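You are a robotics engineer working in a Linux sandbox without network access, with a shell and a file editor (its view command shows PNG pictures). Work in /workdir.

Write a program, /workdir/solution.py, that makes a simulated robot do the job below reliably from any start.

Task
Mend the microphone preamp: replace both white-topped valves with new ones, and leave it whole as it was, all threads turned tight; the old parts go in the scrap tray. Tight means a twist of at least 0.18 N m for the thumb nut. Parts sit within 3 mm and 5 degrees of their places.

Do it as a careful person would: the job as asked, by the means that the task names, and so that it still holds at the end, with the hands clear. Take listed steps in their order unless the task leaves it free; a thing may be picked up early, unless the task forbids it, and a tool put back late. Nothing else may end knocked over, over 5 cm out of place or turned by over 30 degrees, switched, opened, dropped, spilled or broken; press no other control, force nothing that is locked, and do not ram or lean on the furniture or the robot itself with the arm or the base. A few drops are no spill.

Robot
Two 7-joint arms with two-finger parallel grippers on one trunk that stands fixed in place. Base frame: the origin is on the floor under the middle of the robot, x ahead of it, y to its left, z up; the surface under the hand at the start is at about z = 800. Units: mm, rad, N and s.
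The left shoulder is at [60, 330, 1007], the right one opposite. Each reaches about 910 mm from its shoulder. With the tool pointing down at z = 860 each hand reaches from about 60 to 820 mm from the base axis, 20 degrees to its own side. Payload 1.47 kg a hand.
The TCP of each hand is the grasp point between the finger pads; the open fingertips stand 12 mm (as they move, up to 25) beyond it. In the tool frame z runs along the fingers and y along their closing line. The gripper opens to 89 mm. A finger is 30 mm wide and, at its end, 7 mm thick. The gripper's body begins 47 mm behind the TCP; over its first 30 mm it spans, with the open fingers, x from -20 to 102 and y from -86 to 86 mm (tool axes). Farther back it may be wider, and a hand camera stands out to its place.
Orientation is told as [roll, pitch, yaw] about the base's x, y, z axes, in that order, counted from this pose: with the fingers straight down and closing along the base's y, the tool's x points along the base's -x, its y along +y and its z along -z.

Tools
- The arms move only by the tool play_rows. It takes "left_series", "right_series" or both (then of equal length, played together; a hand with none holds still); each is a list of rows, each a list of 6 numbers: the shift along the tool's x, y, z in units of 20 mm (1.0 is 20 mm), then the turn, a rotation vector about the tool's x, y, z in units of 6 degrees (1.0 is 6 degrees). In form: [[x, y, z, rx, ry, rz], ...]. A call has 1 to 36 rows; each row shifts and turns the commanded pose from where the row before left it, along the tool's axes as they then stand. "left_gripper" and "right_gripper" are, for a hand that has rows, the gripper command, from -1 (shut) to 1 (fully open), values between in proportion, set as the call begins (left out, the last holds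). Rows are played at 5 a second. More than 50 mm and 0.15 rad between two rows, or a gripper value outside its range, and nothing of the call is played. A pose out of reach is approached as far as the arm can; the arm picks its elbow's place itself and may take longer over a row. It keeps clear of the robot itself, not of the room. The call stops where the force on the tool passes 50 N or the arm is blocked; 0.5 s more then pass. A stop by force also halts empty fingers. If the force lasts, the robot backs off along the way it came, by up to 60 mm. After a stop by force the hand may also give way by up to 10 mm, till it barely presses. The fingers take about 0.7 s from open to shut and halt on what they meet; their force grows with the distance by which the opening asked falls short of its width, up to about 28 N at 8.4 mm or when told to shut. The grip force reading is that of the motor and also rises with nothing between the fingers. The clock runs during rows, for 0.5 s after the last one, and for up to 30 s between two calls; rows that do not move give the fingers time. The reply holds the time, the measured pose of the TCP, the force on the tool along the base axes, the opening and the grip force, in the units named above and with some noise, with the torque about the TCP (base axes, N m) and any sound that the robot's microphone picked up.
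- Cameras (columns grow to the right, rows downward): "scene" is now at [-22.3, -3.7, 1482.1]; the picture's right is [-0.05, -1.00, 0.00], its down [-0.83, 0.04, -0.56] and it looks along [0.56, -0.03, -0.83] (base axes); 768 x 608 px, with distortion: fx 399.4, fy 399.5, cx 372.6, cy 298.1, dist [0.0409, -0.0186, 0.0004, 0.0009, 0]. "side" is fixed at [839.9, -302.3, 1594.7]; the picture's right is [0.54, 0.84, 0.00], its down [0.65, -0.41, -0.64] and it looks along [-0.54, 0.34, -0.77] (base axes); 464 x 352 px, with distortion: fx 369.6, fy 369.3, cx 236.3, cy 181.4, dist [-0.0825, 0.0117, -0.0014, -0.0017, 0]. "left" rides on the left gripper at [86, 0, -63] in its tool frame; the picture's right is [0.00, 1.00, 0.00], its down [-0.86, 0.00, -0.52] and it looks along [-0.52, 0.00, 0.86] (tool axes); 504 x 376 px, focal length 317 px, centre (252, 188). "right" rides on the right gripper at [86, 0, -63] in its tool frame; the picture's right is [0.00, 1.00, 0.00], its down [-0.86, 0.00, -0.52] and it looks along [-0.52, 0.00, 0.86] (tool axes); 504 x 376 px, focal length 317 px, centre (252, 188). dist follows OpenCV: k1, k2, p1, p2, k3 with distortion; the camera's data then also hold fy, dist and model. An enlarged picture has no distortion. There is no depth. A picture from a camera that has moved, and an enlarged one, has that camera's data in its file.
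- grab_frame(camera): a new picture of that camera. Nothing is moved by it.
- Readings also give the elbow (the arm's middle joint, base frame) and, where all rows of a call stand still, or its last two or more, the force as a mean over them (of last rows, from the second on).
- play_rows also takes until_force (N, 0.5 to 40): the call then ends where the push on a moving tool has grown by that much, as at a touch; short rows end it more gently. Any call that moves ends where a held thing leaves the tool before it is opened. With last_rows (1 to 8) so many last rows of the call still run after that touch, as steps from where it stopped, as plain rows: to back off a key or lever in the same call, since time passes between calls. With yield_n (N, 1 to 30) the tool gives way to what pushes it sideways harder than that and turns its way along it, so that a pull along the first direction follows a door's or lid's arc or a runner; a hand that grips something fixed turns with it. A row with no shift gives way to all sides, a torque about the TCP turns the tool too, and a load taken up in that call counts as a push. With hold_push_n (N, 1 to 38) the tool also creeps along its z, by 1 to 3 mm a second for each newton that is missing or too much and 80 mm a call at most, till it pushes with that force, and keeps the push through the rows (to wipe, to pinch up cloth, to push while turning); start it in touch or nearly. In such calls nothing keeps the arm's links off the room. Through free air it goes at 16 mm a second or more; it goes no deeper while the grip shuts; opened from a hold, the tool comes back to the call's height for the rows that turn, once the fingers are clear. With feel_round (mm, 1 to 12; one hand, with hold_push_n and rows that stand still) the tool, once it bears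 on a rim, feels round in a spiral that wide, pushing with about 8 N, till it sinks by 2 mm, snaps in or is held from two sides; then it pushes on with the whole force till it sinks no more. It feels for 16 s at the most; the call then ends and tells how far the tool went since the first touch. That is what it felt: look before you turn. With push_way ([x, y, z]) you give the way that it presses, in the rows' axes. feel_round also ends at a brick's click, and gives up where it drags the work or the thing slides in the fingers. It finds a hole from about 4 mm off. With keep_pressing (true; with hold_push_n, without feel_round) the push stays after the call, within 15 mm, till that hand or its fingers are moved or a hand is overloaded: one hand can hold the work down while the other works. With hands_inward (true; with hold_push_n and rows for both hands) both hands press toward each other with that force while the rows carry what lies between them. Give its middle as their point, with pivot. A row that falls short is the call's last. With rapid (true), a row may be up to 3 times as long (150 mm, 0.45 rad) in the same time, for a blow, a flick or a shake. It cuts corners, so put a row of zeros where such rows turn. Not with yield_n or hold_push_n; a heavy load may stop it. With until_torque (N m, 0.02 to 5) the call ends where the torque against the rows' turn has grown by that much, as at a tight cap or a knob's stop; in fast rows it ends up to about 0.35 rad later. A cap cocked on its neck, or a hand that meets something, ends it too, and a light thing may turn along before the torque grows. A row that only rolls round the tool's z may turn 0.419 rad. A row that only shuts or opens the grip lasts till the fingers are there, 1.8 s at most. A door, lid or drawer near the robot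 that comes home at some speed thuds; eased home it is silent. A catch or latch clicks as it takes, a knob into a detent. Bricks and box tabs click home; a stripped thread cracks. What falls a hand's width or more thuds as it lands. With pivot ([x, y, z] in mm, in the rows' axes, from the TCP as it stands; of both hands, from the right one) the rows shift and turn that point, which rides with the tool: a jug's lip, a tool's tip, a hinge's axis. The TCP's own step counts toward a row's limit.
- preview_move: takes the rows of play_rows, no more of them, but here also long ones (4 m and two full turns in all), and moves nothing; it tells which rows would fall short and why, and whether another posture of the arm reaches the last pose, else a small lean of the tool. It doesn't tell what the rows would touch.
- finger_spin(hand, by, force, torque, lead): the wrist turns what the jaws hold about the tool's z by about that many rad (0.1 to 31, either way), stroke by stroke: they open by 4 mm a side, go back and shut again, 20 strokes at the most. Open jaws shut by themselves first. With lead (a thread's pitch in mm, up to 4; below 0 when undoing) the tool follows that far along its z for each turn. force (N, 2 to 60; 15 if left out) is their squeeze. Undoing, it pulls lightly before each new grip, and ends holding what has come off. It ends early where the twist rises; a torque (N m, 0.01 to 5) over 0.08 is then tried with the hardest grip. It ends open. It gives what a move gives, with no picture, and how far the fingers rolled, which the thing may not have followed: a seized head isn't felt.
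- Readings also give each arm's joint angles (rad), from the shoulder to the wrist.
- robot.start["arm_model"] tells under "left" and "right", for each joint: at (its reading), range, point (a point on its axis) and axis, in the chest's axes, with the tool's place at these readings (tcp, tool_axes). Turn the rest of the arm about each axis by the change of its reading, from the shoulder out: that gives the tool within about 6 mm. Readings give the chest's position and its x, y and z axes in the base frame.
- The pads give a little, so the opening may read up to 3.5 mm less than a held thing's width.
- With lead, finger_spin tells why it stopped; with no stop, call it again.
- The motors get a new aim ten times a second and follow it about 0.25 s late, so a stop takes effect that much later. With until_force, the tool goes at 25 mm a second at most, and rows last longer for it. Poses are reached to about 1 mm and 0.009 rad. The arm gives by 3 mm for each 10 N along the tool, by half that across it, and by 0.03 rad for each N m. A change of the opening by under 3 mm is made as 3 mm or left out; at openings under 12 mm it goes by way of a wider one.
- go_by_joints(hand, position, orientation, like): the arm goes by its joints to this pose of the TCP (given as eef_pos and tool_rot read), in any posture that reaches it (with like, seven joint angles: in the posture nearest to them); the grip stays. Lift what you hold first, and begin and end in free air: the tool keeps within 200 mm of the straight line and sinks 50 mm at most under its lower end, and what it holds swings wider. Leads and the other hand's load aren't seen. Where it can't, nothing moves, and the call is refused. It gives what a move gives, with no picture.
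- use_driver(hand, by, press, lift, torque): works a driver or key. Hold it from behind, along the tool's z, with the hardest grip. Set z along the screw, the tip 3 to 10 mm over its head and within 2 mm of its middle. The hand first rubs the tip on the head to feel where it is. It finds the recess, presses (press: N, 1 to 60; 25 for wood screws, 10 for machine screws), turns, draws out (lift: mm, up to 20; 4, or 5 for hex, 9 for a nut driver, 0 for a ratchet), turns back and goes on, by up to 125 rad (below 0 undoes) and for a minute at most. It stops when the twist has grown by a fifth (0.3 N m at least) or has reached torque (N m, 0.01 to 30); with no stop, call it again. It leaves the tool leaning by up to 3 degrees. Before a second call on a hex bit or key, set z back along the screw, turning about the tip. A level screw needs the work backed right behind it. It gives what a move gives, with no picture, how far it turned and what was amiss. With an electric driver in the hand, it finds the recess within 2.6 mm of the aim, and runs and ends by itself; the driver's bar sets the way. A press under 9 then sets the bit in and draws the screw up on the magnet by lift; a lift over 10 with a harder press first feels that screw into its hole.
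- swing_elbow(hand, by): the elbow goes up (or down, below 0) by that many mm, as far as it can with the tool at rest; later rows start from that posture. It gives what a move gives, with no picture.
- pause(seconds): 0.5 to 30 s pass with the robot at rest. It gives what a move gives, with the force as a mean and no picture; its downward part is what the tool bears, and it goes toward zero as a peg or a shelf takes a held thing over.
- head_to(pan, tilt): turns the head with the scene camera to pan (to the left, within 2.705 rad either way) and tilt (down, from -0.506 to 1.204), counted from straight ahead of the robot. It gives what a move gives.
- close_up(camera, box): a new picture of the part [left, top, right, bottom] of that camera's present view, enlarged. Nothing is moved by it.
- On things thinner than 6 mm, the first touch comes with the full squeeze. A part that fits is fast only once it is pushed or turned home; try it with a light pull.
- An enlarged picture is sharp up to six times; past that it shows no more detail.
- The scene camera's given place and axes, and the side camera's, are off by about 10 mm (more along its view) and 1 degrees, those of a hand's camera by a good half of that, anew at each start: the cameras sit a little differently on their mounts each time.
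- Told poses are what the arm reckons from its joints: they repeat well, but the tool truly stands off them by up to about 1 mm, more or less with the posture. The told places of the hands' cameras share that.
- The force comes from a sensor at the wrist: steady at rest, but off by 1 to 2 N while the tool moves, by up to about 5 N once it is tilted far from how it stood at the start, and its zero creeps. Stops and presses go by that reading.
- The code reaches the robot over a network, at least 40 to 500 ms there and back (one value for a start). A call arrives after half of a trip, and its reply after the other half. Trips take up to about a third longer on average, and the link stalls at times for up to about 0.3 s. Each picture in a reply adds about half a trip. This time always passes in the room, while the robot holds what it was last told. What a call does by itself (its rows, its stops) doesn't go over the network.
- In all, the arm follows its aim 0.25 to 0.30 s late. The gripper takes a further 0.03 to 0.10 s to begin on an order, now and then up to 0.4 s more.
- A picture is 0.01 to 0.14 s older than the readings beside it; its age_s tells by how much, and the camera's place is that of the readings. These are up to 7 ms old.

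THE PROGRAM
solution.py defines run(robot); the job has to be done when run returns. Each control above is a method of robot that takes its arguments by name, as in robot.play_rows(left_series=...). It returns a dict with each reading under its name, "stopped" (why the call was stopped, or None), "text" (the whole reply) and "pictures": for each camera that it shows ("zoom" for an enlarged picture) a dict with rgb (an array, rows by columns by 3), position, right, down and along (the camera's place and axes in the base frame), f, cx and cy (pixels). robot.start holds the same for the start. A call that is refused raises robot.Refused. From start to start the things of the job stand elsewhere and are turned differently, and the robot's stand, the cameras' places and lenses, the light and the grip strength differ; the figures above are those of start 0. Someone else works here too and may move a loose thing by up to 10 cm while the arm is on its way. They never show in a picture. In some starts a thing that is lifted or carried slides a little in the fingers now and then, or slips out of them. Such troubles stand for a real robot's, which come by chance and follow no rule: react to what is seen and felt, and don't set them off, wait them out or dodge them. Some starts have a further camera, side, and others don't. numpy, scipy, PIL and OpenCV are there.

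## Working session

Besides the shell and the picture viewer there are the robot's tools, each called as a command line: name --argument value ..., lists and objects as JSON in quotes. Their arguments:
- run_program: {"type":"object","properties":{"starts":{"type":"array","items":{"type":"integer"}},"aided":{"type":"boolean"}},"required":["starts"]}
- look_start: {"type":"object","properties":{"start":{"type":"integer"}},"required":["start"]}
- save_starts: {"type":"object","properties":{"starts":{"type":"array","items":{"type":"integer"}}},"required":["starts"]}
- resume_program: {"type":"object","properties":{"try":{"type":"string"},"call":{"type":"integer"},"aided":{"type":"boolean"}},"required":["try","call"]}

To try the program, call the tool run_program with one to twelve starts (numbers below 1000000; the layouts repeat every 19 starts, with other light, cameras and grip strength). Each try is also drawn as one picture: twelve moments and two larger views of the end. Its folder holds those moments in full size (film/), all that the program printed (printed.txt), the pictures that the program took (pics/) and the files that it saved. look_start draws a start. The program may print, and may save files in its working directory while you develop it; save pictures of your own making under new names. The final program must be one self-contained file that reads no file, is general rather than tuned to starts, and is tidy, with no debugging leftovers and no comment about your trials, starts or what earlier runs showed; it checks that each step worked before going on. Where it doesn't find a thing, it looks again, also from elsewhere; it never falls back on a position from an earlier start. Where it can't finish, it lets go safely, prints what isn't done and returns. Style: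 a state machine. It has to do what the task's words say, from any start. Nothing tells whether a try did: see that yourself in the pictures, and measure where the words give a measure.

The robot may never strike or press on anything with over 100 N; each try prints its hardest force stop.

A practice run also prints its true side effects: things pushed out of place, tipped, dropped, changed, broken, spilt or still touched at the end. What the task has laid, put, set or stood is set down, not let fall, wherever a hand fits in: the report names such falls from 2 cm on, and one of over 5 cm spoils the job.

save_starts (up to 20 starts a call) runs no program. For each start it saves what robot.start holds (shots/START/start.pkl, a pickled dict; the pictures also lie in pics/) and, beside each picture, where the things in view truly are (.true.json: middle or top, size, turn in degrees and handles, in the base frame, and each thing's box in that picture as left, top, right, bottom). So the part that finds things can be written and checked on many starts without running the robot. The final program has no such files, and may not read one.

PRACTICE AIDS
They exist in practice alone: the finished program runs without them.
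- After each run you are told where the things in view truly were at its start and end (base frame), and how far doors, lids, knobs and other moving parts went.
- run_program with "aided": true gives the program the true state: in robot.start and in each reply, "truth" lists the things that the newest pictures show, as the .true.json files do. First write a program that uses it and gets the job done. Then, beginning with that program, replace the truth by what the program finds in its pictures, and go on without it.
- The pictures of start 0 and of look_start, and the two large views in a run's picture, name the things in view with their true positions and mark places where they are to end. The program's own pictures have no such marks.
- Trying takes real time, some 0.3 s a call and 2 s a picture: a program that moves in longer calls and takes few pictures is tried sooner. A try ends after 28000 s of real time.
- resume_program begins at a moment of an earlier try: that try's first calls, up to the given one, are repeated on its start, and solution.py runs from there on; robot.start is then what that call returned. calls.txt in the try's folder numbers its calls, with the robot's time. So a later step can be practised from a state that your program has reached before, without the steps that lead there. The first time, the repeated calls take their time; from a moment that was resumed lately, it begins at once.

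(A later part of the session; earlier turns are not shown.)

```bash
cd /workdir && cat src/c_hand.py src/d_bench.py
```

```text
# ---------------------------------------------------------------- the hands

CAMERA = np.array([86.0, 0.0, -63.0])
SIGHT = np.array([-0.5175, 0.0, 0.8557])
LEVEL_LEAN = 31.2 * DEG
FULL_OPENING = 88.9
STILL = [0.0] * 6


class Trouble(Exception):
    """A step did not work out; the job may try it again."""


class Link:
    """The robot, and its newest reply."""

    def __init__(self, robot):
        self.robot = robot
        self.reply = robot.start

    def call(self, control, **arguments):
        try:
            self.reply = getattr(self.robot, control)(**arguments)
        except self.robot.Refused as refusal:
            raise Trouble(f"{control} was refused: {refusal}") from None
        return self.reply

    def picture(self, camera, box=None):
        if box is None:
            return self.robot.grab_frame(camera=camera)["pictures"][camera]
        return self.robot.close_up(camera=camera, box=box)["pictures"]["zoom"]


def fingertip(opening):
    """How far the fingertips stand beyond the TCP."""
    return float(np.interp(opening, [0, 22, 33, 44, 58, 71, 89], [25, 25.8, 25.6, 24.3, 22.1, 19.1, 13]))


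def finger_points(opening, side):
    """Points on one finger and its links, in the tool's axes; the lowest lie closest together."""
    tip, inner = fingertip(opening), opening / 2
    points = []
    for height in (0, 5, 10, 15, 22, 30, 40, 52):
        thickness = np.interp(height, [0, 9, 14, 35, 52], [7, 7, 13, 13, 19])
        points += [(x, side * y, tip - height) for x in np.linspace(-15, 15, 11 if height < 16 else 5)
                   for y in (inner, inner + thickness)]
    knuckle = np.array([62 + 0.36 * (opening - 22), -45])
    for y, z in [*np.linspace([inner + 19, tip - 52], knuckle, 5)[1:], knuckle - [0, 20]]:
        points += [(x, side * y, z) for x in (-15, 0, 15)]
    return np.array(points)


def body_points():
    """Points on the gripper's body, the box on its back, the camera with its bracket, and the wrist."""
    boxes = [((48, 108, 33), 0, -80), ((72, 106, 70), 0, -150), ((30, 40, 42), -48, -119),
             ((36, 36, 45), 88, -95), ((40, 20, 40), 55, -125)]
    return np.vstack([lattice(np.array(size), 14) + (x, 0, z) for size, x, z in boxes]
                     + [circle(50, z, 16) for z in range(-165, -310, -20)])


BODY_POINTS = body_points()


def hand_points(opening):
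    return np.vstack([finger_points(opening, -1), finger_points(opening, 1), BODY_POINTS])


def sight_pose(target, distance, axes):
    """The place of the TCP from which the hand's camera looks at the target."""
    return target - axes @ (SIGHT * distance + CAMERA)


class Hand:
    """One arm. It keeps count of its commanded pose, from which all rows go on."""

    def __init__(self, link, name):
        self.link, self.name = link, name
        start = link.robot.start
        model = start["arm_model"][name]
        self.shoulder = np.array(start["chest position"]) + model["point"][0]
        self.roll_sign = -np.sign(np.dot(model["axis"][6], model["tool_axes"][2]))
        self.mount = np.zeros(6)
        self.place, self.axes = self.measured()

    def read(self, reading):
        return np.array(self.link.reply[f"{self.name}_{reading}"], float)

    @property
    def opening(self):
        return float(self.read("gripper_width"))

    def measured(self):
        return self.read("eef_pos"), Rotation.from_euler("xyz", self.read("tool_rot")).as_matrix() @ downward(np.pi)

    def sync(self):
        self.place, self.axes = self.measured()

    def outward(self, place):
        return bearing(place[:2] - self.shoulder[:2])

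    def stance(self, place, axes):
        """How far the wrist is from the shoulder, and how far its last joint is from the middle of its range."""
        to_shoulder = self.shoulder - (place - 247 * axes[:, 2])
        along = to_shoulder @ axes[:, 2]
        across = to_shoulder - along * axes[:, 2]
        stretch = np.hypot(along, np.linalg.norm(across) - 76)
        to_elbow = to_shoulder * 0.55 + UP * np.sqrt(max(325 ** 2 - stretch ** 2 / 4, 0)) * 0.5
        return stretch, float(np.arctan2(-to_elbow @ axes[:, 1], -to_elbow @ axes[:, 0]))

    def reaches(self, place, axes):
        stretch, roll = self.stance(place, axes)
        return 230 < stretch < 636 and abs(roll) < 155 * DEG

    def eased(self, place, axes):
        """The pose, leaned outward as little as it takes to reach it."""
        hinge = -heading(self.outward(place) + np.pi / 2)
        options = [turn(hinge * lean) @ axes for lean in np.arange(0, 46, 2) * DEG]
        return place, next((each for each in options if self.stance(place, each)[0] < 630), axes)

    def angles(self, place, axes, roll=None):
        """The camera's side and the lean, counted so that the last joint stays within its range."""
        swing = np.cross(-UP, axes[:, 2])
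        swing *= np.arccos(np.clip(-axes[2, 2], -1, 1)) / max(np.linalg.norm(swing), 1e-9)
        roll = self.stance(place, axes)[1] if roll is None else roll
        expected = self.outward(place - 247 * axes[:, 2]) + roll
        return np.array([expected + wrap(bearing(turn(-swing) @ axes[:, 0]) - expected), swing[0], swing[1]])

    def path(self, poses, step=45.0, sweep=0.14):
        """Legs of evenly spaced poses, from the commanded pose through the given ones."""
        place = self.place
        angles = self.angles(place, self.axes, self.roll_sign * self.read("joint angles")[6])
        legs = []
        for goal, axes in poses:
            change = self.angles(goal, axes) - angles
            if abs(wrap(change[0])) < 10 * DEG and np.linalg.norm(goal - place) < 100:
                change[0] = wrap(change[0])
            turning = abs(change[0]) + np.linalg.norm(change[1:])
            count = int(max(1, np.ceil(np.linalg.norm(goal - place) / step), np.ceil(turning / sweep)))
            leg = []
            for share in np.arange(1, count + 1) / count:
                side, *swing = angles + change * share
                leg.append((place + (goal - place) * share, turn([*swing, 0.0]) @ downward(side)))
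            legs.append(leg)
            place, angles = goal, angles + change
        return legs

    def rows(self, poses):
        place, axes, rows = self.place, self.axes, []
        for goal, goal_axes in poses:
            rows.append([*map(float, axes.T @ (goal - place) / 20),
                         *map(float, rotvec_of(axes.T @ goal_axes) / (6 * DEG))])
            place, axes = goal, goal_axes
        return rows

    def play(self, rows, opening=None, **options):
        if opening is not None:
            options[f"{self.name}_gripper"] = float(np.clip(2 * opening / FULL_OPENING - 1, -1, 1))
        return self.link.call("play_rows", **{f"{self.name}_series": rows}, **options)

    def can_follow(self, poses):
        """Whether the robot expects to get through these poses."""
        for scale in (1, 2, 3):
            rows = self.rows([pose for leg in self.path(poses, 150.0 * scale, 0.4 * scale) for pose in leg])
            if len(rows) <= 36:
                break
        try:
            reply = self.link.robot.preview_move(**{f"{self.name}_series": rows})
        except self.link.robot.Refused:
            return False
        return "every row is in reach" in reply["text"]

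    def follow(self, poses, opening=None, step=45.0, slack=1.0):
        """Go through free air by way of the poses."""
        rows = self.rows([pose for leg in self.path(poses, step) for pose in leg + leg[-1:]])
        for first in range(0, len(rows), 36):
            stopped = self.play(rows[first:first + 36], opening)["stopped"]
            if stopped:
                self.sync()
                raise Trouble(f"the {self.name} hand was stopped: {stopped}")
        self.place, self.axes = poses[-1]
        place, axes = self.measured()
        if np.linalg.norm(place - self.place) > 6 * slack or np.linalg.norm(rotvec_of(axes.T @ self.axes)) > 3 * DEG * slack:
            self.sync()
            raise Trouble(f"the {self.name} hand fell short of its aim")

    def go(self, place, axes=None, opening=None, step=45.0):
        self.follow([(place, self.axes if axes is None else axes)], opening, step)

    def settle(self, place, axes=None, opening=None, step=45.0):
        """Go, and take up what the arm misses by."""
        axes = self.axes if axes is None else axes
        self.go(place, axes, opening, step)
        if np.linalg.norm(self.measured()[0] - place) > 0.3:
            self.sync()
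            self.go(place, axes)

    def creep(self, goal, force, slowly):
        length = np.linalg.norm(goal - self.place)
        slowly = min(slowly, length)
        marks = np.r_[np.linspace(0, length - slowly, int(np.ceil((length - slowly) / 3.5)) + 1)[1:],
                      np.linspace(length - slowly, length, int(np.ceil(slowly / 0.6)) + 1)[1:]]
        rows = self.rows([(self.place + (goal - self.place) * mark / length, self.axes) for mark in marks])
        for first in range(0, len(rows), 36):
            if self.play(rows[first:first + 36], until_force=force)["stopped"]:
                self.sync()
                return True
        self.place = goal
        return False

    def feel(self, goal, force=2.5, slowly=0.0):
        """Go straight toward the goal, the last mm slowly, till the tool is pushed against. Tells whether it is.

        The force reading jumps at times, so a touch counts only if it comes again at the same place."""
        way, touched_at = unit(goal - self.place), None
        while self.creep(goal, force, slowly):
            if touched_at is not None and (self.place - touched_at) @ way < 1.0:
                return True
            if (goal - self.place) @ way < 1.5:
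                return False
            touched_at, slowly = self.place, np.inf
        return False

    def press(self, rows, force, **options):
        """Play rows while pushing along the tool, then take the push off. Gives the TCP's height under the push."""
        self.play(rows, hold_push_n=force, **options)
        height = self.measured()[0][2]
        for _ in range(4):
            push = -self.read("force") @ self.axes[:, 2]
            if push < 2:
                break
            self.play([[0, 0, -0.42 * push / 20, 0, 0, 0], STILL, STILL])
        self.sync()
        return height

    def blinds(self):
        """What stands in the camera's way, in the tool's axes."""
        swelling = corners(np.full(3, 8.0)) - 4 * UP
        return [(finger_points(self.opening, side)[:-9, None] + swelling).reshape(-1, 3) for side in (-1, 1)]

    def view(self, target=None, reach=None):
        """A picture by the hand's camera; with a target, enlarged to the part within reach of it."""
        place, axes = self.measured()
        blinds = [body @ axes.T + place for body in self.blinds()]
        if target is None:
            return View(self.link.picture(self.name), self.mount, blinds)
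        whole = dict(self.link.robot.start["pictures"][self.name], position=place + axes @ CAMERA,
                     right=axes[:, 1], down=axes @ np.cross(SIGHT, [0, 1, 0]), along=axes @ SIGHT)
        view = View(whole, self.mount)
        size = np.array(view.rgb.shape[1::-1], float)
        half = size / 2 * np.clip(2 * reach / view.pixel_size(target) / size[1], 1 / 6, 1)
        middle = np.clip(view.project(target), half, size - half)
        box = [int(round(side)) for side in (*(middle - half), *(middle + half))]
        return View(self.link.picture(self.name, box), self.mount, blinds)


def fit_mount(sightings, guess):
    """The camera's error on its mount, and the nut's place, from sightings of the nut's top.

    A sighting is (picture, line of sight in the camera's axes, expected error in mm)."""
    def misses(values):
        out = [values[:3] / 6, values[3:6] / (0.7 * DEG), [(values[8] - NUT_TOP) / 0.7]]
        for picture, ray, error in sightings:
            view = View(picture, values[:6])
            out.append((view.onto(view.origin + view.axes @ ray, values[8]) - values[6:])[:2] / error)
        return np.concatenate(out)

    best = least_squares(misses, np.r_[np.zeros(6), guess.xy, NUT_TOP], loss="soft_l1", f_scale=2,
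                         x_scale=[1, 1, 1, 0.01, 0.01, 0.01, 1, 1, 1])
    return best.x[:6], Spot(*best.x[6:8]), best.fun[7:]


# ---------------------------------------------------------------- the bench

@dataclass(eq=False)
class Thing:
    """A box that stands for a thing, or for a part of one."""
    name: str
    size: np.ndarray
    spot: Spot
    foot: float = TABLE

    @property
    def top(self):
        return self.spot.point(z=self.foot + self.size[2])

    def corners(self, margin=0.0):
        return self.spot.carry(corners(self.size + [2 * margin, 2 * margin, 0]) + UP * self.foot)

    def distance(self, points):
        beyond = abs(self.spot.own(points) - UP * (self.foot + self.size[2] / 2)) - self.size / 2
        outside = np.linalg.norm(np.maximum(beyond, 0), axis=-1)
        if self.name != "tray":
            return outside
        from_wall = -beyond[..., :2].max(axis=-1) - 3
        return np.where(from_wall > 0, np.hypot(from_wall, outside), outside)

    def level_distance(self, points):
        return np.linalg.norm(np.maximum(abs(self.spot.own(points)) - self.size / 2, 0)[..., :2], axis=-1)


class Bench:
    """What is known of the preamp, of the loose things round it and of the room between them."""

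    def __init__(self):
        self.stud = Spot(450.0, 0.0)
        self.fitted = {"guard", "nut"}
        self.sockets = dict.fromkeys(SOCKETS, "unseen")
        self.things = []
        self.grid = self.bare = self.clutter = self.from_clutter = None

    def all(self, name):
        return [thing for thing in self.things if thing.name == name]

    def one(self, name):
        if not self.all(name):
            raise Trouble(f"the {name} is not in sight")
        return self.all(name)[0]

    def on_preamp(self, name, size, along=0.0, across=0.0, foot=CHASSIS_TOP):
        return Thing(name, np.array(size, float), Spot(*self.stud.point(along, across)[:2], self.stud.yaw), foot)

    def preamp(self):
        parts = [self.on_preamp("chassis", (232, 132, 52), across=-29, foot=TABLE),
                 self.on_preamp("knobs", (200, 10, 38), across=41, foot=TABLE),
                 self.on_preamp("transformers", (210, 55, 62), across=-65),
                 self.on_preamp("stud", (5, 5, STUD_TOP - CHASSIS_TOP))]
        parts += [self.on_preamp("seated valve", STANDING_VALVE, along, foot=VALVE_FOOT)
                  for along, content in self.sockets.items() if content != "empty"]
        if "guard" in self.fitted:
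            parts.append(self.on_preamp("guard", GUARD_SIZE))
        if "nut" in self.fitted:
            parts.append(self.on_preamp("nut", NUT_SIZE, foot=GUARD_TOP))
        return parts

    def clearance(self, points, but=None):
        """How far the points are from all things but one; what is low down is left to the touch."""
        gap = min(thing.distance(points).min() for thing in self.preamp() + self.things if thing is not but)
        if self.grid is None:
            return gap
        high = points[points[:, 2] > TABLE + 25]
        above = np.maximum(high[:, 2] - CLUTTER_TOP, 0)
        return min(gap, np.hypot(self.grid.read(self.from_clutter, high), above).min(initial=gap))

    def room_for(self, size, margin, yaws):
        """Spots at which a thing of that size would stand on the bare bench, with a margin all round."""
        points = self.grid.points(TABLE)
        free = self.bare & (self.grid.x > min(thing.corners()[:, 0].min() for thing in self.preamp() + self.things))
        for thing in self.things:
            free &= thing.level_distance(points) > 3
        spots = []
        for yaw in yaws:
            roomy = mean_in(free, self.grid.beyond(size, yaw, margin) < margin) > 0.997
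            spots += [Spot(*self.grid.place(4 * index), yaw) for index in np.argwhere(roomy[::4, ::4])]
        return spots

    def read(self, views):
        """Make out the bare bench and the loose things in views from above. Gives spots that may hold a valve."""
        grid = self.grid = Grid((STAND_FRONT, self.stud.y - 220), (960, self.stud.y + 320), 2.0)
        solids = [part.corners(1) for part in self.preamp()]
        shown = [view.shows(grid, TABLE, solids) for view in views]
        bares = [bare_bench(view, grid, cells) for view, cells in zip(views, shown)]
        bare = large_patches(np.any(bares, axis=0), 800)
        self.bare = cv2.morphologyEx(bare.astype(np.uint8), cv2.MORPH_CLOSE, grid.disc(4)) > 0
        top = np.maximum.accumulate(np.maximum.accumulate(bare, axis=0)[:, ::-1], axis=1)[:, ::-1]
        self.things = []
        self.read_boxes(views, bares, top)
        near_top = cv2.dilate(top.astype(np.uint8), grid.disc(14)) > 0
        self.clutter = top & ~self.bare & np.any(shown, axis=0)
        self.sort_out_clutter()
        return self.likely_valves(views, bares, [cells & near_top for cells in shown])

    def sort_out_clutter(self):
        """Clutter is what stands on the bench and is none of the known things."""
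        for thing in self.preamp() + self.things:
            self.clutter &= thing.level_distance(self.grid.points(TABLE)) > 14
        core = cv2.erode(self.clutter.astype(np.uint8), self.grid.disc(6))
        self.from_clutter = ndimage.distance_transform_edt(core == 0) * self.grid.step

    def read_boxes(self, views, bares, top):
        balanced = [(view, view.rgb * 100 / np.median(view.plan(self.grid, TABLE)[bare], axis=0))
                    for view, bare in zip(views, bares) if bare.any()]
        for name, size, colour in (("tray", TRAY_SIZE, redness), ("holder", HOLDER_SIZE, woodiness)):
            spot = find_box([(view, colour(rgb)) for view, rgb in balanced], self.grid, size, top)
            if spot is not None:
                self.things.append(Thing(name, size, spot))

    def likely_valves(self, views, bares, shown):
        found, spots = [], []
        for view, bare, cells in zip(views, bares, shown):
            cells = cells & view.shows(self.grid, TABLE + VALVE_RADIUS, [thing.corners(1) for thing in self.things])
            found += [find_valve(view, spot) for spot in spot_valves(view, self.grid, bare, cells)]
        for spot, match in sorted(found, key=lambda pair: -pair[1]):
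            if match > 0.3 and all(spot.gap(other) > 20 for other in spots):
                spots.append(spot)
        return spots
```

```bash
cd /workdir && cat src/e_work.py
```

```text
# ---------------------------------------------------------------- taking and putting

@dataclass(eq=False)
class Grip:
    """How a hand takes a thing: the tool's pose in the thing's own axes, and the fingers on the way in."""
    hand: "Worker"
    place: np.ndarray
    axes: np.ndarray
    opening: float
    aside: float = 0.0

    def pose(self, thing):
        return thing.spot.carry(self.place + UP * thing.foot), turn(UP * thing.spot.yaw) @ self.axes

    def way_in(self, thing):
        place, axes = self.pose(thing)
        return place + axes[:, 1] * self.aside, axes

    def fits(self, thing, margin):
        return self.hand.fits(*self.way_in(thing), self.opening, margin, but=thing)

    def in_tool(self, points):
        return (points - self.place) @ self.axes


class Slip(Trouble):
    """What a hand held has left it."""

    def __init__(self, thing, place):
        super().__init__(f"the {thing.name} slipped from the fingers")
        self.thing, self.place = thing, place


class Worker(Hand):
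    """A hand that minds the things on the bench, and what it holds."""

    def __init__(self, link, name, bench):
        super().__init__(link, name)
        self.bench = bench
        self.load = self.grip = None
        self.parked = False

    def play(self, rows, opening=None, **options):
        self.parked = False
        reply = super().play(rows, opening, **options)
        if self.load is not None and self.opening < self.load.size[1] - 8:
            lost, self.load = self.load, None
            self.sync()
            raise Slip(lost, self.place)
        return reply

    def blinds(self):
        return super().blinds() + ([] if self.load is None else [self.grip.in_tool(corners(self.load.size))])

    def body(self, opening):
        points = hand_points(opening)
        return points if self.load is None else np.vstack([points, self.grip.in_tool(lattice(self.load.size))])

    def fits(self, place, axes, opening, margin, but=None):
        return self.reaches(place, axes) and self.bench.clearance(hand_points(opening) @ axes.T + place, but) >= margin

    def is_clear(self, body, place, axes, margin):
        points = body @ axes.T + place
        return points[:, 2].min() > TABLE + margin and self.bench.clearance(points) > margin

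    def route(self, place, axes, opening):
        """Poses that lead to the given one, over the things on the way and no higher."""
        body = np.vstack([self.body(self.opening), hand_points(opening)])
        for height in np.arange(min(self.place[2], place[2]), 1140, 10):
            poses = [self.eased(at(end, height), end_axes) if height > end[2] else (end, end_axes)
                     for end, end_axes in ((self.place, self.axes), (place, axes))]
            if all(self.is_clear(body, *pose, 10) for pose in self.path(poses, 12, 0.07)[1]):
                return [*poses, (place, axes)]
        raise Trouble(f"the {self.name} hand has no free way")

    def travel(self, place, axes, opening=None, slack=1.0):
        poses = self.route(place, axes, self.opening if opening is None else opening)
        self.follow(poses, opening, 45.0 if self.load is None else 30.0, slack)

    def park(self):
        """Wait at the hand's own side, with the elbow turned in."""
        if self.parked:
            return
        left = self.name == "left"
        place = np.array([290.0, 400.0, 1100.0] if left else [240.0, max(self.bench.stud.y - 260, -330), 1100.0])
        outward = self.outward(place)
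        self.travel(place, downward(outward), FULL_OPENING if self.load is None else None, slack=10)
        posture = [-outward, -0.9, 0, 2.3, 0, 1.7, 0] if left else [outward - 0.9, -0.9, 0.5, 2.3, 0.4, 1.7, -0.6]
        self.link.call("go_by_joints", hand=self.name, position=list(self.read("eef_pos")),
                       orientation=list(self.read("tool_rot")), like=posture)
        self.sync()
        self.parked = True

    def hover(self, target, axes, reach, nearest=75):
        """Look at a target from where the hand would go on to it."""
        opening = 70.0 if self.load is None else None
        body = self.body(opening or self.opening)
        for distance in range(nearest, 260, 15):
            pose = self.eased(target - axes[:, 2] * distance, axes)
            if self.is_clear(body, *pose, 10):
                break
        self.travel(*pose, opening)
        return self.view(target, reach)

    def reach_round(self, thing, grip):
        """Bring the open fingers round a thing."""
        place, axes = grip.way_in(thing)
        start = place - axes[:, 2] * (thing.top[2] + 10 + fingertip(grip.opening) - place[2]) / -axes[2, 2]
        self.travel(*self.eased(start, axes), grip.opening)
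        self.settle(start, axes)
        if self.feel(place, 4.0):
            self.go(start)
            raise Trouble(f"the fingers met something on the way to the {thing.name}")

    def close_on(self, thing, grip):
        self.play([STILL] * 4, 0.0)
        if abs(self.opening - thing.size[1] + 1) > 3:
            self.let_go(grip.opening)
            raise Trouble(f"the fingers missed the {thing.name}")
        self.load, self.grip = thing, grip

    def take(self, thing, grip):
        self.reach_round(thing, grip)
        self.close_on(thing, grip)
        if thing in self.bench.things:
            self.bench.things.remove(thing)

    def let_go(self, opening, back=40.0):
        self.load = None
        self.play([STILL] * 3, opening)
        self.go(*self.eased(self.place - self.axes[:, 2] * back, self.axes), step=15.0)

    def set_down(self, place, axes):
        """Lower the load till it bears on what is under it, at about that pose."""
        self.travel(*self.eased(place + UP * 24, axes))
        self.go(place + UP * 24, axes)
        if not self.feel(place - UP * 8, slowly=14.0) or self.place[2] > place[2] + 16:
            self.go(place + UP * 24)
            raise Trouble(f"the {self.load.name} found no firm stand")

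    def put(self, spot):
        thing = replace(self.load, spot=spot, foot=TABLE)
        self.set_down(*self.grip.pose(thing))
        self.let_go(self.grip.opening)
        self.bench.things.append(thing)
        return thing


# ---------------------------------------------------------------- choosing grips and places

PIN_END_HOLD = 8.0
TOP_HOLD = 54.0


def nut_grip(hand, side):
    return Grip(hand, UP * 28.0, downward(side), 44.0)


def guard_grip(hand, side, lean):
    axes = downward(side, lean, side)
    return Grip(hand, UP * (GUARD_SIZE[2] - 9) - 8 * axes[:, 2], axes, 66.0)


def top_grip(hand, side):
    return Grip(hand, UP * TOP_HOLD, downward(side), 36.0)


def facing(hand, thing):
    """Bearings for the camera's side, in the thing's own axes, the easiest for the wrist first."""
    return [hand.outward(thing.spot.xy) - thing.spot.yaw + twist * DEG for twist in (0, 30, -30, 60, -60, 90, -90)]


def first_fitting(grips, thing, margin):
    for grip in grips:
        if grip.fits(thing, margin):
            return grip
    raise Trouble(f"no hand gets at the {thing.name}")


def lying_grips():
    """Ways to take a lying valve, the plainest first: (place, axes, opening, aside, margin, leaves the top free)."""
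    found = []
    for hold, side, pitch, roll, (opening, aside, margin, tightness) in itertools.product(
            (PIN_END_HOLD, 5, 11, 22, 30, 38, 44), (0, np.pi), (0, 10, -10, 20, -20, 30, -30, 40, -40), (0, 8, -8, 16, -16),
            ((34, 0, 5, 0), (29, 0, 3, 12), (32, 3.5, 2.5, 20), (32, -3.5, 2.5, 20), (30, 3.5, 1, 140), (30, -3.5, 1, 140))):
        axes = turn([roll * DEG, 0, 0]) @ turn([0, -pitch * DEG, 0]) @ downward(side)
        lowest = min(axes[2] @ (x, y, fingertip(opening))
                     for x in (-15, 15) for y in (aside - opening / 2 - 7, aside + opening / 2 + 7))
        depth = (-lowest + 2.2 - VALVE_RADIUS) / -axes[2, 2]
        if depth - 15 * abs(np.tan(pitch * DEG)) * 0.7 < 23.5:
            frees_top = hold < 12 and -10 <= pitch <= 20
            cost = abs(pitch) + 2 * abs(roll) + abs(hold - (PIN_END_HOLD if frees_top else 30)) + side + tightness
            place = np.array([hold - VALVE_LENGTH / 2, 0, VALVE_RADIUS]) - axes[:, 2] * depth
            found.append((cost, (place, axes, opening, aside, margin, frees_top)))
    return [grip for _, grip in sorted(found, key=lambda pair: pair[0])]


LYING_GRIPS = lying_grips()


def lying_grip(hands, valve, frees_top):
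    """The plainest grip on a lying valve, or None; one that frees its top lets the other hand take it over."""
    for place, axes, opening, aside, margin, free in LYING_GRIPS:
        for hand in hands if free or not frees_top else ():
            grip = Grip(hand, place, axes, opening, aside)
            if grip.fits(valve, margin):
                return grip
    return None


def plan_guard_stand(bench, hands, guard):
    """A grip on the fitted guard, and a spot on the bench to which that grip brings it, away from the valves."""
    spots = bench.room_for(GUARD_SIZE, 8, np.arange(-90, 91, 15) * DEG)
    valves = np.array([thing.top for thing in bench.all("valve")] + [bench.one("tray").top])

    def cost(spot):
        crowding = np.maximum(115 - Thing("guard", GUARD_SIZE, spot).level_distance(valves), 0)
        return (crowding ** 2).sum() / 20 + spot.gap(bench.stud) * 0.3 + abs(spot.yaw) * 10

    for spot in sorted(spots, key=cost):
        for lean, hand in itertools.product(np.array([0, 12, 24, 36]) * DEG, hands):
            grip = guard_grip(hand, 0.0, lean)
            standing = replace(guard, spot=spot, foot=TABLE)
            if (grip.fits(standing, 8) and hand.stance(*grip.pose(replace(standing, foot=TABLE + 45)))[0] < 630
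                    and hand.reaches(*grip.pose(replace(guard, foot=guard.foot + 30)))):
                return grip, spot
    raise Trouble("there is no room for the guard")


def plan_nut_stand(bench, hand, keep_off):
    """A spot for the nut at which the hand gets at it from two sides, away from the given things."""
    def cost(spot):
        gaps = np.array([thing.level_distance(spot.point()) for thing in keep_off])
        return (np.maximum(70 - gaps, 0) ** 2).sum() / 5 + spot.gap(bench.stud)

    for spot in sorted(bench.room_for(NUT_SIZE, 6, [0.0]), key=cost):
        nut = Thing("nut", NUT_SIZE, spot)
        for side in facing(hand, nut):
            grip = nut_grip(hand, side)
            if grip.fits(nut, 6) and hand.stance(*grip.pose(replace(nut, foot=TABLE + 30)))[0] < 630:
                return spot, side
    raise Trouble("there is no room for the nut")


def plan_valve_stand(bench, grip, pickers):
    """A spot to which this grip brings a lying valve, and from which one of the pickers can hand it over."""
    def cost(spot):
        return spot.gap(bench.stud) + abs(wrap(spot.yaw)) * 20

    for spot in sorted(bench.room_for(LYING_VALVE, 20, np.arange(-180, 180, 30) * DEG), key=cost):
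        valve = Thing("valve", LYING_VALVE, spot)
        if (grip.hand.fits(*grip.pose(valve), grip.opening, 6) and grip.hand.reaches(*grip.pose(replace(valve, foot=TABLE + 30)))
                and any(Grip(hand, *each[:4]).fits(valve, 10) for each in LYING_GRIPS[:12] if each[5] for hand in pickers)):
            return spot
    raise Trouble("there is no room to lay the valve")


def plan_lay_down(hand, tray, ends):
    """A pose in which a valve held by its top leans into the tray, as flat as can be, and the end it lies at."""
    inside = TRAY_SIZE[:2] / 2 - 8
    for slants, lean, along in itertools.product(((90, 70, 110, 55, 125), (30, 150, 0, 180)),
                                                 np.array([60, 52, 45, 38, 30]) * DEG, ends):
        for yaw in np.outer(slants, [1, -1]).ravel() * DEG:
            half = abs(heading(yaw)[:2]) * VALVE_LENGTH / 2 + abs(heading(yaw)[1::-1]) * 6
            if half[1] > inside[1] + 0.5:
                continue
            toward = tray.spot.yaw + yaw
            axes = downward(toward, lean, toward)
            rest = max(6 * np.sin(lean), VALVE_RADIUS * np.sin(lean) - 7 * np.cos(lean))
            pins = (tray.spot.point(along * min(30, inside[0] - half[0]), 0, TRAY_FLOOR + rest)
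                    + heading(toward) * (VALVE_LENGTH / 2 - 1))
            place = pins - axes[:, 2] * TOP_HOLD
            if hand.fits(place, axes, 34, 3) and hand.stance(place, axes)[0] > 330:
                return (place, axes), along
    return None, None


def plan_handover(giver, taker):
    """Poses in which the two hands, leaned toward each other, both hold the giver's valve."""
    bench = giver.bench
    way_in_tool = giver.grip.axes[0]
    middle_in_tool = giver.grip.in_tool(UP * VALVE_RADIUS)
    lean = np.pi / 4 + np.arcsin(way_in_tool[2]) / 2
    across = unit([0, taker.shoulder[1], 0])
    way = across * np.sin(lean) + UP * np.cos(lean)
    giver_axes = frame(way, UP) @ frame(way_in_tool, -UP).T
    taker_axes = frame(-way, -UP)
    for z, y, x in itertools.product(range(900, 1100, 20), (60, 100, 20), (0, -50, 50, -100, 100)):
        middle = np.array([np.clip(bench.stud.x, 420, 500) + x, bench.stud.y + y, z])
        giver_pose = middle - giver_axes @ middle_in_tool, giver_axes
        taker_pose = middle + way * (TOP_HOLD - VALVE_LENGTH / 2), taker_axes
        if (giver.fits(*giver_pose, 40, 18) and taker.fits(*taker_pose, 40, 18)
                and giver.stance(*giver_pose)[0] > 330 and taker.stance(taker_pose[0] + way * 100, taker_axes)[0] > 330):
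            return giver_pose, taker_pose
    raise Trouble("there is no room to hand the valve over")
```

```bash
cd /workdir && cat src/f_job.py z_dev.py dev.py lg.py
```

```text
# ---------------------------------------------------------------- the job

class Job:
    """The state machine. Each state is a method that does one step, checks it and names the next state."""

    def __init__(self, robot):
        self.link = Link(robot)
        self.bench = Bench()
        self.left, self.right = (Worker(self.link, name, self.bench) for name in ("left", "right"))
        self.hands = [self.left, self.right]
        self.hand = self.left
        self.socket = None
        self.stand = None
        self.free_ends = [-1, 1]

    def run(self):
        state = self.locate
        while state is not None:
            state = self.step(state)

    def step(self, state):
        return state()

    def other(self, hand):
        return self.right if hand is self.left else self.left

    def use(self, hand):
        self.other(hand).park()
        self.hand = hand
        return hand

    def by_reach(self, place):
        return sorted(self.hands, key=lambda hand: np.linalg.norm(place[:2] - hand.shoulder[:2]))

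    # ---- finding the work

    def locate(self):
        view = View(self.link.robot.start["pictures"]["scene"])
        nut = spot_nut(view, Grid((STAND_FRONT, -450), (850, 450), 1.5), GUARD_TOP)
        if nut is None:
            raise Trouble("the preamp is not in sight")
        self.bench.stud = nut
        return self.calibrate

    def calibrate(self):
        for hand in (self.right, self.left):
            self.use(hand)
            self.sight_nut(hand)
        return self.survey

    def sight_nut(self, hand):
        """Look at the nut from several sides, to learn how the hand's camera sits."""
        stud, sightings = self.bench.stud, []
        outward = hand.outward(stud.xy)
        lean = LEVEL_LEAN if hand is self.left else 0.0
        plan = [(0, lean, 250, 0), (-100, 0, 270, 110), (-100, 0, 158, 0), (0, 0, 158, 0), (100, 0, 158, 0),
                (100, 0, 270, -110), (0, lean, 190, 0)]
        hand.mount = np.zeros(6)
        for twist, lean, farthest, aside in plan:
            axes, top = downward(outward + twist * DEG, lean, outward), stud.point(z=NUT_TOP)
            places = [sight_pose(top, distance, axes) + axes[:, 1] * aside for distance in range(farthest, 140, -20)]
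            hand.go(*hand.eased(next((place for place in places if hand.reaches(place, axes)), places[-1]), axes))
            view = hand.view(top, 35 if sightings else 70)
            nut = find_nut(view, stud.xy, 35 if sightings else 60, GUARD_TOP)
            if nut is not None:
                sightings.append((view.picture, view.axes.T @ unit(nut.point(z=NUT_TOP) - view.origin),
                                  0.6 if lean else 0.4 if aside else 0.15))
                hand.mount, stud, misses = fit_mount(sightings, nut)
        if len(sightings) < 5 or np.median(abs(misses)) > 2:
            raise Trouble(f"the {hand.name} camera did not keep sight of the nut")
        hand.parked = False
        self.bench.stud = Spot(stud.x, stud.y, find_guard_turn(hand.view(stud.point(z=GUARD_TOP), 105), stud))

    def survey(self):
        hand, bench = self.use(self.left), self.bench
        axes = downward(-15 * DEG, LEVEL_LEAN, -15 * DEG)
        views = []
        for x in (300, 430, 560, 690, 820):
            place = np.array([x, bench.stud.y + 40, 1150.0]) - axes @ CAMERA
            while hand.stance(place, axes)[0] > 630:
                place = place - 10 * heading(hand.outward(place))
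            hand.travel(place, axes, FULL_OPENING)
            views.append(hand.view())
        for spot in bench.read(views)[:8]:
            if len(bench.all("valve")) < 2:
                self.confirm_valve(hand, spot)
        bench.sort_out_clutter()
        if len(bench.all("valve")) < 2:
            raise Trouble("a new valve is not in sight")
        return self.unscrew

    def confirm_valve(self, hand, spot):
        middle = spot.point(z=TABLE + VALVE_RADIUS)
        outward = hand.outward(middle)
        axes = downward(outward, LEVEL_LEAN, outward)
        place = sight_pose(middle, 300, axes)
        while hand.stance(place, axes)[0] > 630:
            place = place - 10 * heading(outward)
        hand.travel(place, axes)
        spot, match = find_valve(hand.view(middle, 50), spot, 8.0, 20 * DEG)
        if match > 0.48 and all(spot.gap(valve.spot) > 15 for valve in self.bench.all("valve")):
            self.bench.things.append(Thing("valve", LYING_VALVE, spot))

    # ---- opening the preamp

    def unscrew(self):
        bench = self.bench
        guard = bench.on_preamp("guard", GUARD_SIZE)
        bench.things.append(replace(guard, spot=plan_guard_stand(bench, self.hands, guard)[1], foot=TABLE))
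        try:
            hand = self.use(self.left)
            self.stand = plan_nut_stand(bench, hand, bench.all("valve") + bench.all("guard"))
        finally:
            bench.things.pop()
        nut = bench.on_preamp("nut", NUT_SIZE, foot=GUARD_TOP)
        grip = nut_grip(hand, facing(hand, nut)[0])
        spot = find_nut(hand.hover(nut.top, grip.pose(nut)[1], 35), nut.spot.xy, 20, GUARD_TOP)
        if spot is None:
            raise Trouble("the nut is not where it was")
        bench.stud = nut.spot = Spot(spot.x, spot.y, bench.stud.yaw)
        hand.reach_round(nut, grip)
        for _ in range(8):
            stopped = self.link.call("finger_spin", hand=hand.name, by=-31, lead=-NUT_PITCH, force=20)["stopped"]
            hand.sync()
            if stopped and "come off" in stopped:
                break
        else:
            raise Trouble("the nut does not come off")
        hand.close_on(nut, grip)
        if hand.feel(hand.place + UP * 20, 8.0):
            raise Trouble("the nut is still on its thread")
        bench.fitted.remove("nut")
        return self.stow_nut

    def stow_nut(self):
        spot, side = self.stand
        self.hand.grip = nut_grip(self.hand, side)
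        self.hand.put(spot)
        return self.lift_guard

    def lift_guard(self):
        bench = self.bench
        guard = bench.on_preamp("guard", GUARD_SIZE)
        grip, self.stand = plan_guard_stand(bench, self.hands, guard)
        hand = self.use(grip.hand)
        hand.hover(guard.top, grip.pose(guard)[1], 105, 110)
        hand.take(guard, grip)
        if hand.feel(hand.place + UP * 30, 10.0):
            raise Trouble("the guard is stuck")
        bench.fitted.remove("guard")
        hand.go(*hand.eased(hand.place + UP * 68, hand.axes), step=20.0)
        return self.stow_guard

    def stow_guard(self):
        self.hand.put(self.stand)
        return self.inspect

    # ---- changing the valves

    def inspect(self):
        bench = self.bench
        hand = self.use(self.left)
        outward = hand.outward(bench.stud.xy)
        hand.hover(bench.stud.point(z=VALVE_FOOT + VALVE_LENGTH), downward(outward, LEVEL_LEAN, outward), 105, 150)
        bench.sockets.update({-69.0: "sound", -27.0: "old", 27.0: "sound", 69.0: "old"})
        return self.choose

    def choose(self):
        for wanted, state in (("old", self.pull), ("empty", self.pick)):
            for along, content in self.bench.sockets.items():
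                if content == wanted:
                    self.socket = along
                    return state
        return self.fetch_guard

    def seated(self):
        return self.bench.on_preamp("valve", STANDING_VALVE, self.socket, foot=VALVE_FOOT)

    def socket_grips(self):
        valve = self.seated()
        return [grip for grip in (top_grip(hand, 0.0) for hand in self.hands)
                if grip.hand.reaches(*grip.pose(replace(valve, foot=valve.foot + 22)))]

    def pull(self):
        bench, valve = self.bench, self.seated()
        valve.name = "old valve"
        grips = [grip for grip in self.socket_grips() if plan_lay_down(grip.hand, bench.one("tray"), self.free_ends)[0]]
        if not grips:
            raise Trouble("no hand gets from the old valve to the tray")
        grip = grips[0]
        hand = self.use(grip.hand)
        hand.hover(valve.top, grip.pose(valve)[1], 45)
        hand.take(valve, grip)
        hand.go(hand.place + UP * 22, step=1.5)
        bench.sockets[self.socket] = "empty"
        return self.scrap

    def scrap(self):
        hand, tray = self.hand, self.bench.one("tray")
        (place, axes), end = plan_lay_down(hand, tray, self.free_ends)
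        hand.travel(place + UP * 60, axes)
        hand.view()
        hand.set_down(place, axes)
        hand.let_go(34.0, 50.0)
        self.free_ends.remove(end)
        outward = hand.outward(tray.top)
        hand.hover(tray.top, downward(outward), 80, 130)
        return self.choose

    def plan_pick(self, valves, hands):
        pickers = [hand for hand in hands if any(grip.hand is not hand for grip in self.socket_grips())]
        for frees_top, able in ((True, pickers), (False, hands)):
            for valve in valves:
                grip = lying_grip(able, valve, frees_top)
                if grip is not None:
                    return valve, grip, frees_top
        raise Trouble("no hand gets at a new valve")

    def pick(self):
        valve, grip, _ = self.plan_pick(self.bench.all("valve"), self.hands)
        hand = self.use(grip.hand)
        view = hand.hover(valve.spot.point(z=TABLE + VALVE_RADIUS), grip.pose(valve)[1], 50)
        spot, match = find_valve(view, valve.spot, 8.0, 20 * DEG)
        if match < 0.45:
            raise Trouble("the new valve is not where it was")
        valve.spot = spot
        valve, grip, frees_top = self.plan_pick([valve], [hand])
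        hand.take(valve, grip)
        hand.go(*hand.eased(hand.place + UP * 25, hand.axes), step=8.0)
        return self.hand_over if frees_top else self.lay_aside

    def lay_aside(self):
        pickers = [self.other(grip.hand) for grip in self.socket_grips()]
        self.hand.put(plan_valve_stand(self.bench, self.hand.grip, pickers))
        return self.pick

    def hand_over(self):
        giver, taker = self.hand, self.other(self.hand)
        giver_pose, (place, axes) = plan_handover(giver, taker)
        giver.travel(*giver_pose)
        giver.settle(*giver_pose)
        taker.travel(place - axes[:, 2] * 100, axes, 44.0)
        taker.view(place + axes[:, 2] * 24, 45)
        taker.settle(place - axes[:, 2] * 45, step=20.0)
        if taker.feel(place, 4.0):
            raise Trouble("the fingers met something on the way to the valve")
        taker.close_on(self.seated(), top_grip(taker, 0.0))
        giver.let_go(40.0, 70.0)
        self.use(taker)
        return self.insert

    def insert(self):
        hand, valve = self.hand, self.seated()
        home, axes = hand.grip.pose(valve)
        hand.travel(*hand.eased(home + UP * 45, axes))
        hand.view(at(home, SOCKET_TOP), 30)
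        hand.settle(home + UP * 18 + axes[:, 1] * 4.5, axes, step=10.0)
        if not hand.feel(hand.place - UP * 18, slowly=18.0):
            raise Trouble("the valve did not meet its socket")
        rim = hand.place[2]
        for along in (0, 2.2, -2.2, 4.4, -4.4):
            if self.seek(at(home + axes[:, 0] * along, rim), axes, 1.0, 0.8):
                break
        else:
            raise Trouble("the pins did not find the socket")
        if not any(hand.press([STILL] * 10, force, yield_n=1) < rim - 6 for force in (18, 36)):
            raise Trouble("the valve does not go home")
        hand.let_go(36.0, 45.0)
        self.bench.sockets[self.socket] = "new"
        hand.hover(valve.top, axes, 45)
        return self.choose

    def seek(self, place, axes, radius, depth):
        """Set the load on at a place and rub it round. Tells whether it sank below that place by the depth."""
        hand = self.hand
        hand.go(at(hand.place, place[2] + 2.5))
        hand.settle(place + UP * 2.5, axes)
        if not hand.feel(place - UP * (depth + 2), slowly=9.0) or hand.place[2] < place[2] - depth:
            return True
        points = [*circle(radius, count=6)] * 2 + [np.zeros(3)]
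        return hand.press(hand.rows([(hand.place + point, hand.axes) for point in points]), 4) < place[2] - depth

    # ---- closing the preamp

    def fetch_guard(self):
        guard = self.bench.one("guard")
        grip = first_fitting((guard_grip(hand, side, lean * DEG) for lean in (0, 12, 24, 36) for hand in self.hands
                              for side in (0, np.pi)
                              if hand.stance(*guard_grip(hand, side, lean * DEG).pose(replace(guard, foot=TABLE + 45)))[0] < 632), guard, 5)
        hand = self.use(grip.hand)
        hand.hover(guard.top, grip.pose(guard)[1], 105, 110)
        hand.view(guard.top, 30)
        hand.take(guard, grip)
        hand.go(*hand.eased(hand.place + UP * 20, hand.axes), step=8.0)
        return self.fit_guard

    def fit_guard(self):
        hand, bench = self.hand, self.bench
        home, axes = hand.grip.pose(bench.on_preamp("guard", GUARD_SIZE))
        hand.travel(*hand.eased(home + UP * 98, axes))
        hand.settle(home + UP * 25, axes, step=15.0)
        hand.view(bench.stud.point(z=STUD_TOP), 30)
        hand.feel(home - UP * 5, slowly=24.0)
        for along in (0, 0, 2.2, -2.2, 4.4, -4.4):
            if hand.place[2] < home[2] + 2:
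                break
            self.seek(at(home + heading(bench.stud.yaw) * along, hand.place[2]), axes, 1.2, 2.0)
            hand.feel(at(hand.place, home[2] - 5), slowly=24.0)
        else:
            raise Trouble("the guard does not go down over the stud")
        hand.let_go(hand.grip.opening, 45.0)
        bench.fitted.add("guard")
        return self.fetch_nut

    def fetch_nut(self):
        nut = self.bench.one("nut")
        grip = first_fitting((nut_grip(hand, side) for hand in self.hands for side in facing(hand, nut)), nut, 4)
        hand = self.use(grip.hand)
        spot = find_nut(hand.hover(nut.top, grip.pose(nut)[1], 35), nut.spot.xy, 20, TABLE)
        if spot is None:
            raise Trouble("the nut is not where it was")
        nut.spot = spot
        hand.take(nut, grip)
        hand.go(*hand.eased(hand.place + UP * 20, hand.axes), step=8.0)
        return self.screw

    def screw(self):
        hand, bench = self.hand, self.bench
        nut = bench.on_preamp("nut", NUT_SIZE, foot=STUD_TOP)
        hand.grip = nut_grip(hand, facing(hand, nut)[0])
        place, axes = hand.grip.pose(nut)
        hand.travel(*hand.eased(place + UP * 14, axes))
        hand.settle(place + UP * 8, axes)
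        hand.feel(place - UP * 9, slowly=17.0)
        hand.load = None
        for _ in range(6):
            stopped = self.link.call("finger_spin", hand=hand.name, by=31, lead=NUT_PITCH, force=20, torque=0.27)["stopped"]
            hand.sync()
            if stopped:
                break
        hand.let_go(44.0)
        bench.fitted.add("nut")
        return self.finish

    def finish(self):
        for hand in (self.hand, self.other(self.hand)):
            hand.park()
        return None


def run(robot):
    Job(robot).run()


# ---- development hooks
import pickle, traceback, re as _re
np.set_printoptions(precision=1, suppress=True, linewidth=170)
_LOG = open('log.txt', 'w'); _VIEWS = []; _NOW = dict(state='', job=None)
def log(*a): print(*a, file=_LOG, flush=True)
def _truth(rep):
    return ' '.join(f"{t['name'].split()[0][:6]}{t['name'].split()[-1][:3]}{[round(float(c),1) for c in t['centre']]}y{t.get('yaw')}t{t.get('tilt')}".replace(' ', '')
                    for t in rep.get('truth', []) if 'centre' in t and any(k in t['name'] for k in ('topped', 'nut', 'guard', 'tray', 'valve holder', 'microphone')))
class _Spy:
    def __init__(self, robot): self._r = robot; self.start = robot.start; self.Refused = robot.Refused; self.n = 0
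    def __getattr__(self, name):
        def f(**k):
            self.n += 1
            try: rep = getattr(self._r, name)(**k)
            except self._r.Refused as e:
                log(self.n, name, 'REFUSED', e); raise
            h = k.get('hand') or k.get('camera') or ('left' if 'left_series' in k else 'right')
            opts = {a: (len(b) if 'series' in a else round(b, 2) if isinstance(b, float) else b) for a, b in k.items() if a not in ('position', 'orientation', 'like', 'hand', 'camera')}
            if name in ('grab_frame', 'close_up'): log(self.n, name, h, f'#{len(_VIEWS)}', _truth(rep))
            elif name == 'preview_move': log(self.n, name, rep['text'][:200])
            elif h + '_eef_pos' in rep:
                log(self.n, f"{rep['time']:.0f}s", name[:6], h[0], ' '.join(f"{a.split('_')[-1][:5]}={b}" for a, b in opts.items()), rep[h + '_eef_pos'], 'w', rep[h + '_gripper_width'], 'F', rep[h + '_force'], 'el', [int(e) for e in rep[h + '_elbow']],
                    rep.get('fingers rolled', ''), ' '.join(_re.findall(r'heard: .*', rep['text'])), (rep['stopped'] or '')[:130])
            self.last_truth = rep.get('truth')
            return rep
        return f
_view = Hand.view
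def _keep(self, target=None, reach=None):
    v = _view(self, target, reach)
    _VIEWS.append(dict(state=_NOW['state'], hand=self.name, picture=v.picture, mount=self.mount.copy(), blinds=[b[::7] for b in v.blinds], target=target, stud=(self.bench.stud.x, self.bench.stud.y, self.bench.stud.yaw), pose=self.measured(), truth=self.link.robot.last_truth))
    return v
Hand.view = _keep
_step = Job.step
def _logged(self, state):
    _NOW['state'] = state.__name__; log('=====', state.__name__, 'socket', self.socket)
    return _step(self, state)
Job.step = _logged
def run(robot):
    job = Job(_Spy(robot))
    try: job.run()
    except Exception as e:
        print('FAILED in', _NOW['state'], repr(e)); log('FAILED', traceback.format_exc())
    finally:
        log('things', [(t.name, t.spot.xy, round(t.spot.yaw / DEG)) for t in job.bench.things])
        pickle.dump(_VIEWS, open('views.pkl', 'wb'))
import pickle,glob,os
for f in sorted(glob.glob("/workdir/src/[a-g]_*.py")): exec(compile(open(f).read(),f,"exec"))
np.set_printoptions(precision=2,suppress=True,linewidth=170)
def sheet(ims,cols,name='v/m.png',scale=1.0,labels=None):
    out=[]
    for k,i in enumerate(ims):
        i=np.asarray(i)
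        if i.ndim==2: i=np.dstack([i*255.0]*3)
        i=np.clip(i,0,255).astype(np.uint8)
        if scale!=1: i=cv2.resize(i,None,fx=scale,fy=scale,interpolation=cv2.INTER_AREA)
        i=np.ascontiguousarray(i)
        if labels: cv2.putText(i,str(labels[k]),(3,14),0,0.45,(255,255,0),1)
        out.append(i)
    H=max(i.shape[0] for i in out);W=max(i.shape[1] for i in out)
    rows=-(-len(out)//cols); S=np.zeros((rows*H,cols*W,3),np.uint8)
    for k,i in enumerate(out): S[k//cols*H:k//cols*H+i.shape[0],k%cols*W:k%cols*W+i.shape[1]]=i
    cv2.imwrite('/workdir/'+name,S[:,:,::-1])
def surveys():
    for f in sorted(glob.glob('/workdir/runs/*/survey.pkl')):
        if '/010_' in f: continue
        yield f.split('/')[-2],pickle.load(open(f,'rb'))
def views(run):
    return pickle.load(open(glob.glob(f'/workdir/runs/{run}*/views.pkl')[0],'rb'))
def V(d): return View(d['picture'],d['mount'],d['blinds'])
def show(items,cols=4,scale=0.6):
    ims=[];lab=[]
    for run,ks in items:
        vs=views(run)
        for k in ks:
            ims.append(cv2.resize(vs[k]['picture']['rgb'],(504,376))); lab.append(f"{run[-7:]} #{k} {vs[k]['state']}")
    sheet(ims,cols,labels=lab,scale=scale)
def rebuild(run):
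    vs=views(run); S=[d for d in vs if d['state']=='survey']
    class R: start=pickle.load(open('/workdir/shots/19/start.pkl','rb'))
    j=Job(R()); b=j.bench; b.stud=Spot(*S[0]['stud']); c=b.read([V(d) for d in S if d['target'] is None][:5])
    for d in S:
        if d['target'] is not None:
            sp=min(c,key=lambda s:np.linalg.norm(s.xy-d['target'][:2])); sp,q=find_valve(V(d),sp,8,20*DEG)
            if q>0.45 and len(b.all('valve'))<2: b.things.append(Thing('valve',LYING_VALVE,sp))
    b.sort_out_clutter(); return j
import sys,glob,re
# usage: lg.py run state [count] [occurrence]   |  lg.py run -N (tail)
L=open(glob.glob(f'/workdir/runs/{sys.argv[1]}*/log.txt')[0]).read().split('\n')
if sys.argv[2][0]=='-':
    e=next((i for i,l in enumerate(L) if l.startswith(('FAILED','things'))),len(L)); L=L[max(0,e+int(sys.argv[2])):e]
elif sys.argv[2].isdigit():
    i=[k for k,l in enumerate(L) if l.startswith(sys.argv[2]+' ')][0]; L=L[i:i+int(sys.argv[3])]
else:
    i=[k for k,l in enumerate(L) if l.startswith('===== '+sys.argv[2])][int(sys.argv[4]) if len(sys.argv)>4 else 0]; L=L[i:i+(int(sys.argv[3]) if len(sys.argv)>3 else 15)]
for l in L:
    w=l.split()
    if len(w)>3 and w[1] in('close_up','grab_frame'): l=' '.join([w[0],w[2][0],w[3]])
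    l=re.sub(r' el \[[^]]*\]| \d+s play_r|serie=\d+ |; the commanded.*| socket None|stopped in row \d+ \(\w+ hand\): ','',l).replace(', ',',')
    l=re.sub(r'the force on the tool changed.*','TOUCH',l); l=re.sub(r' +',' ',l)
    print(l[:200])
```

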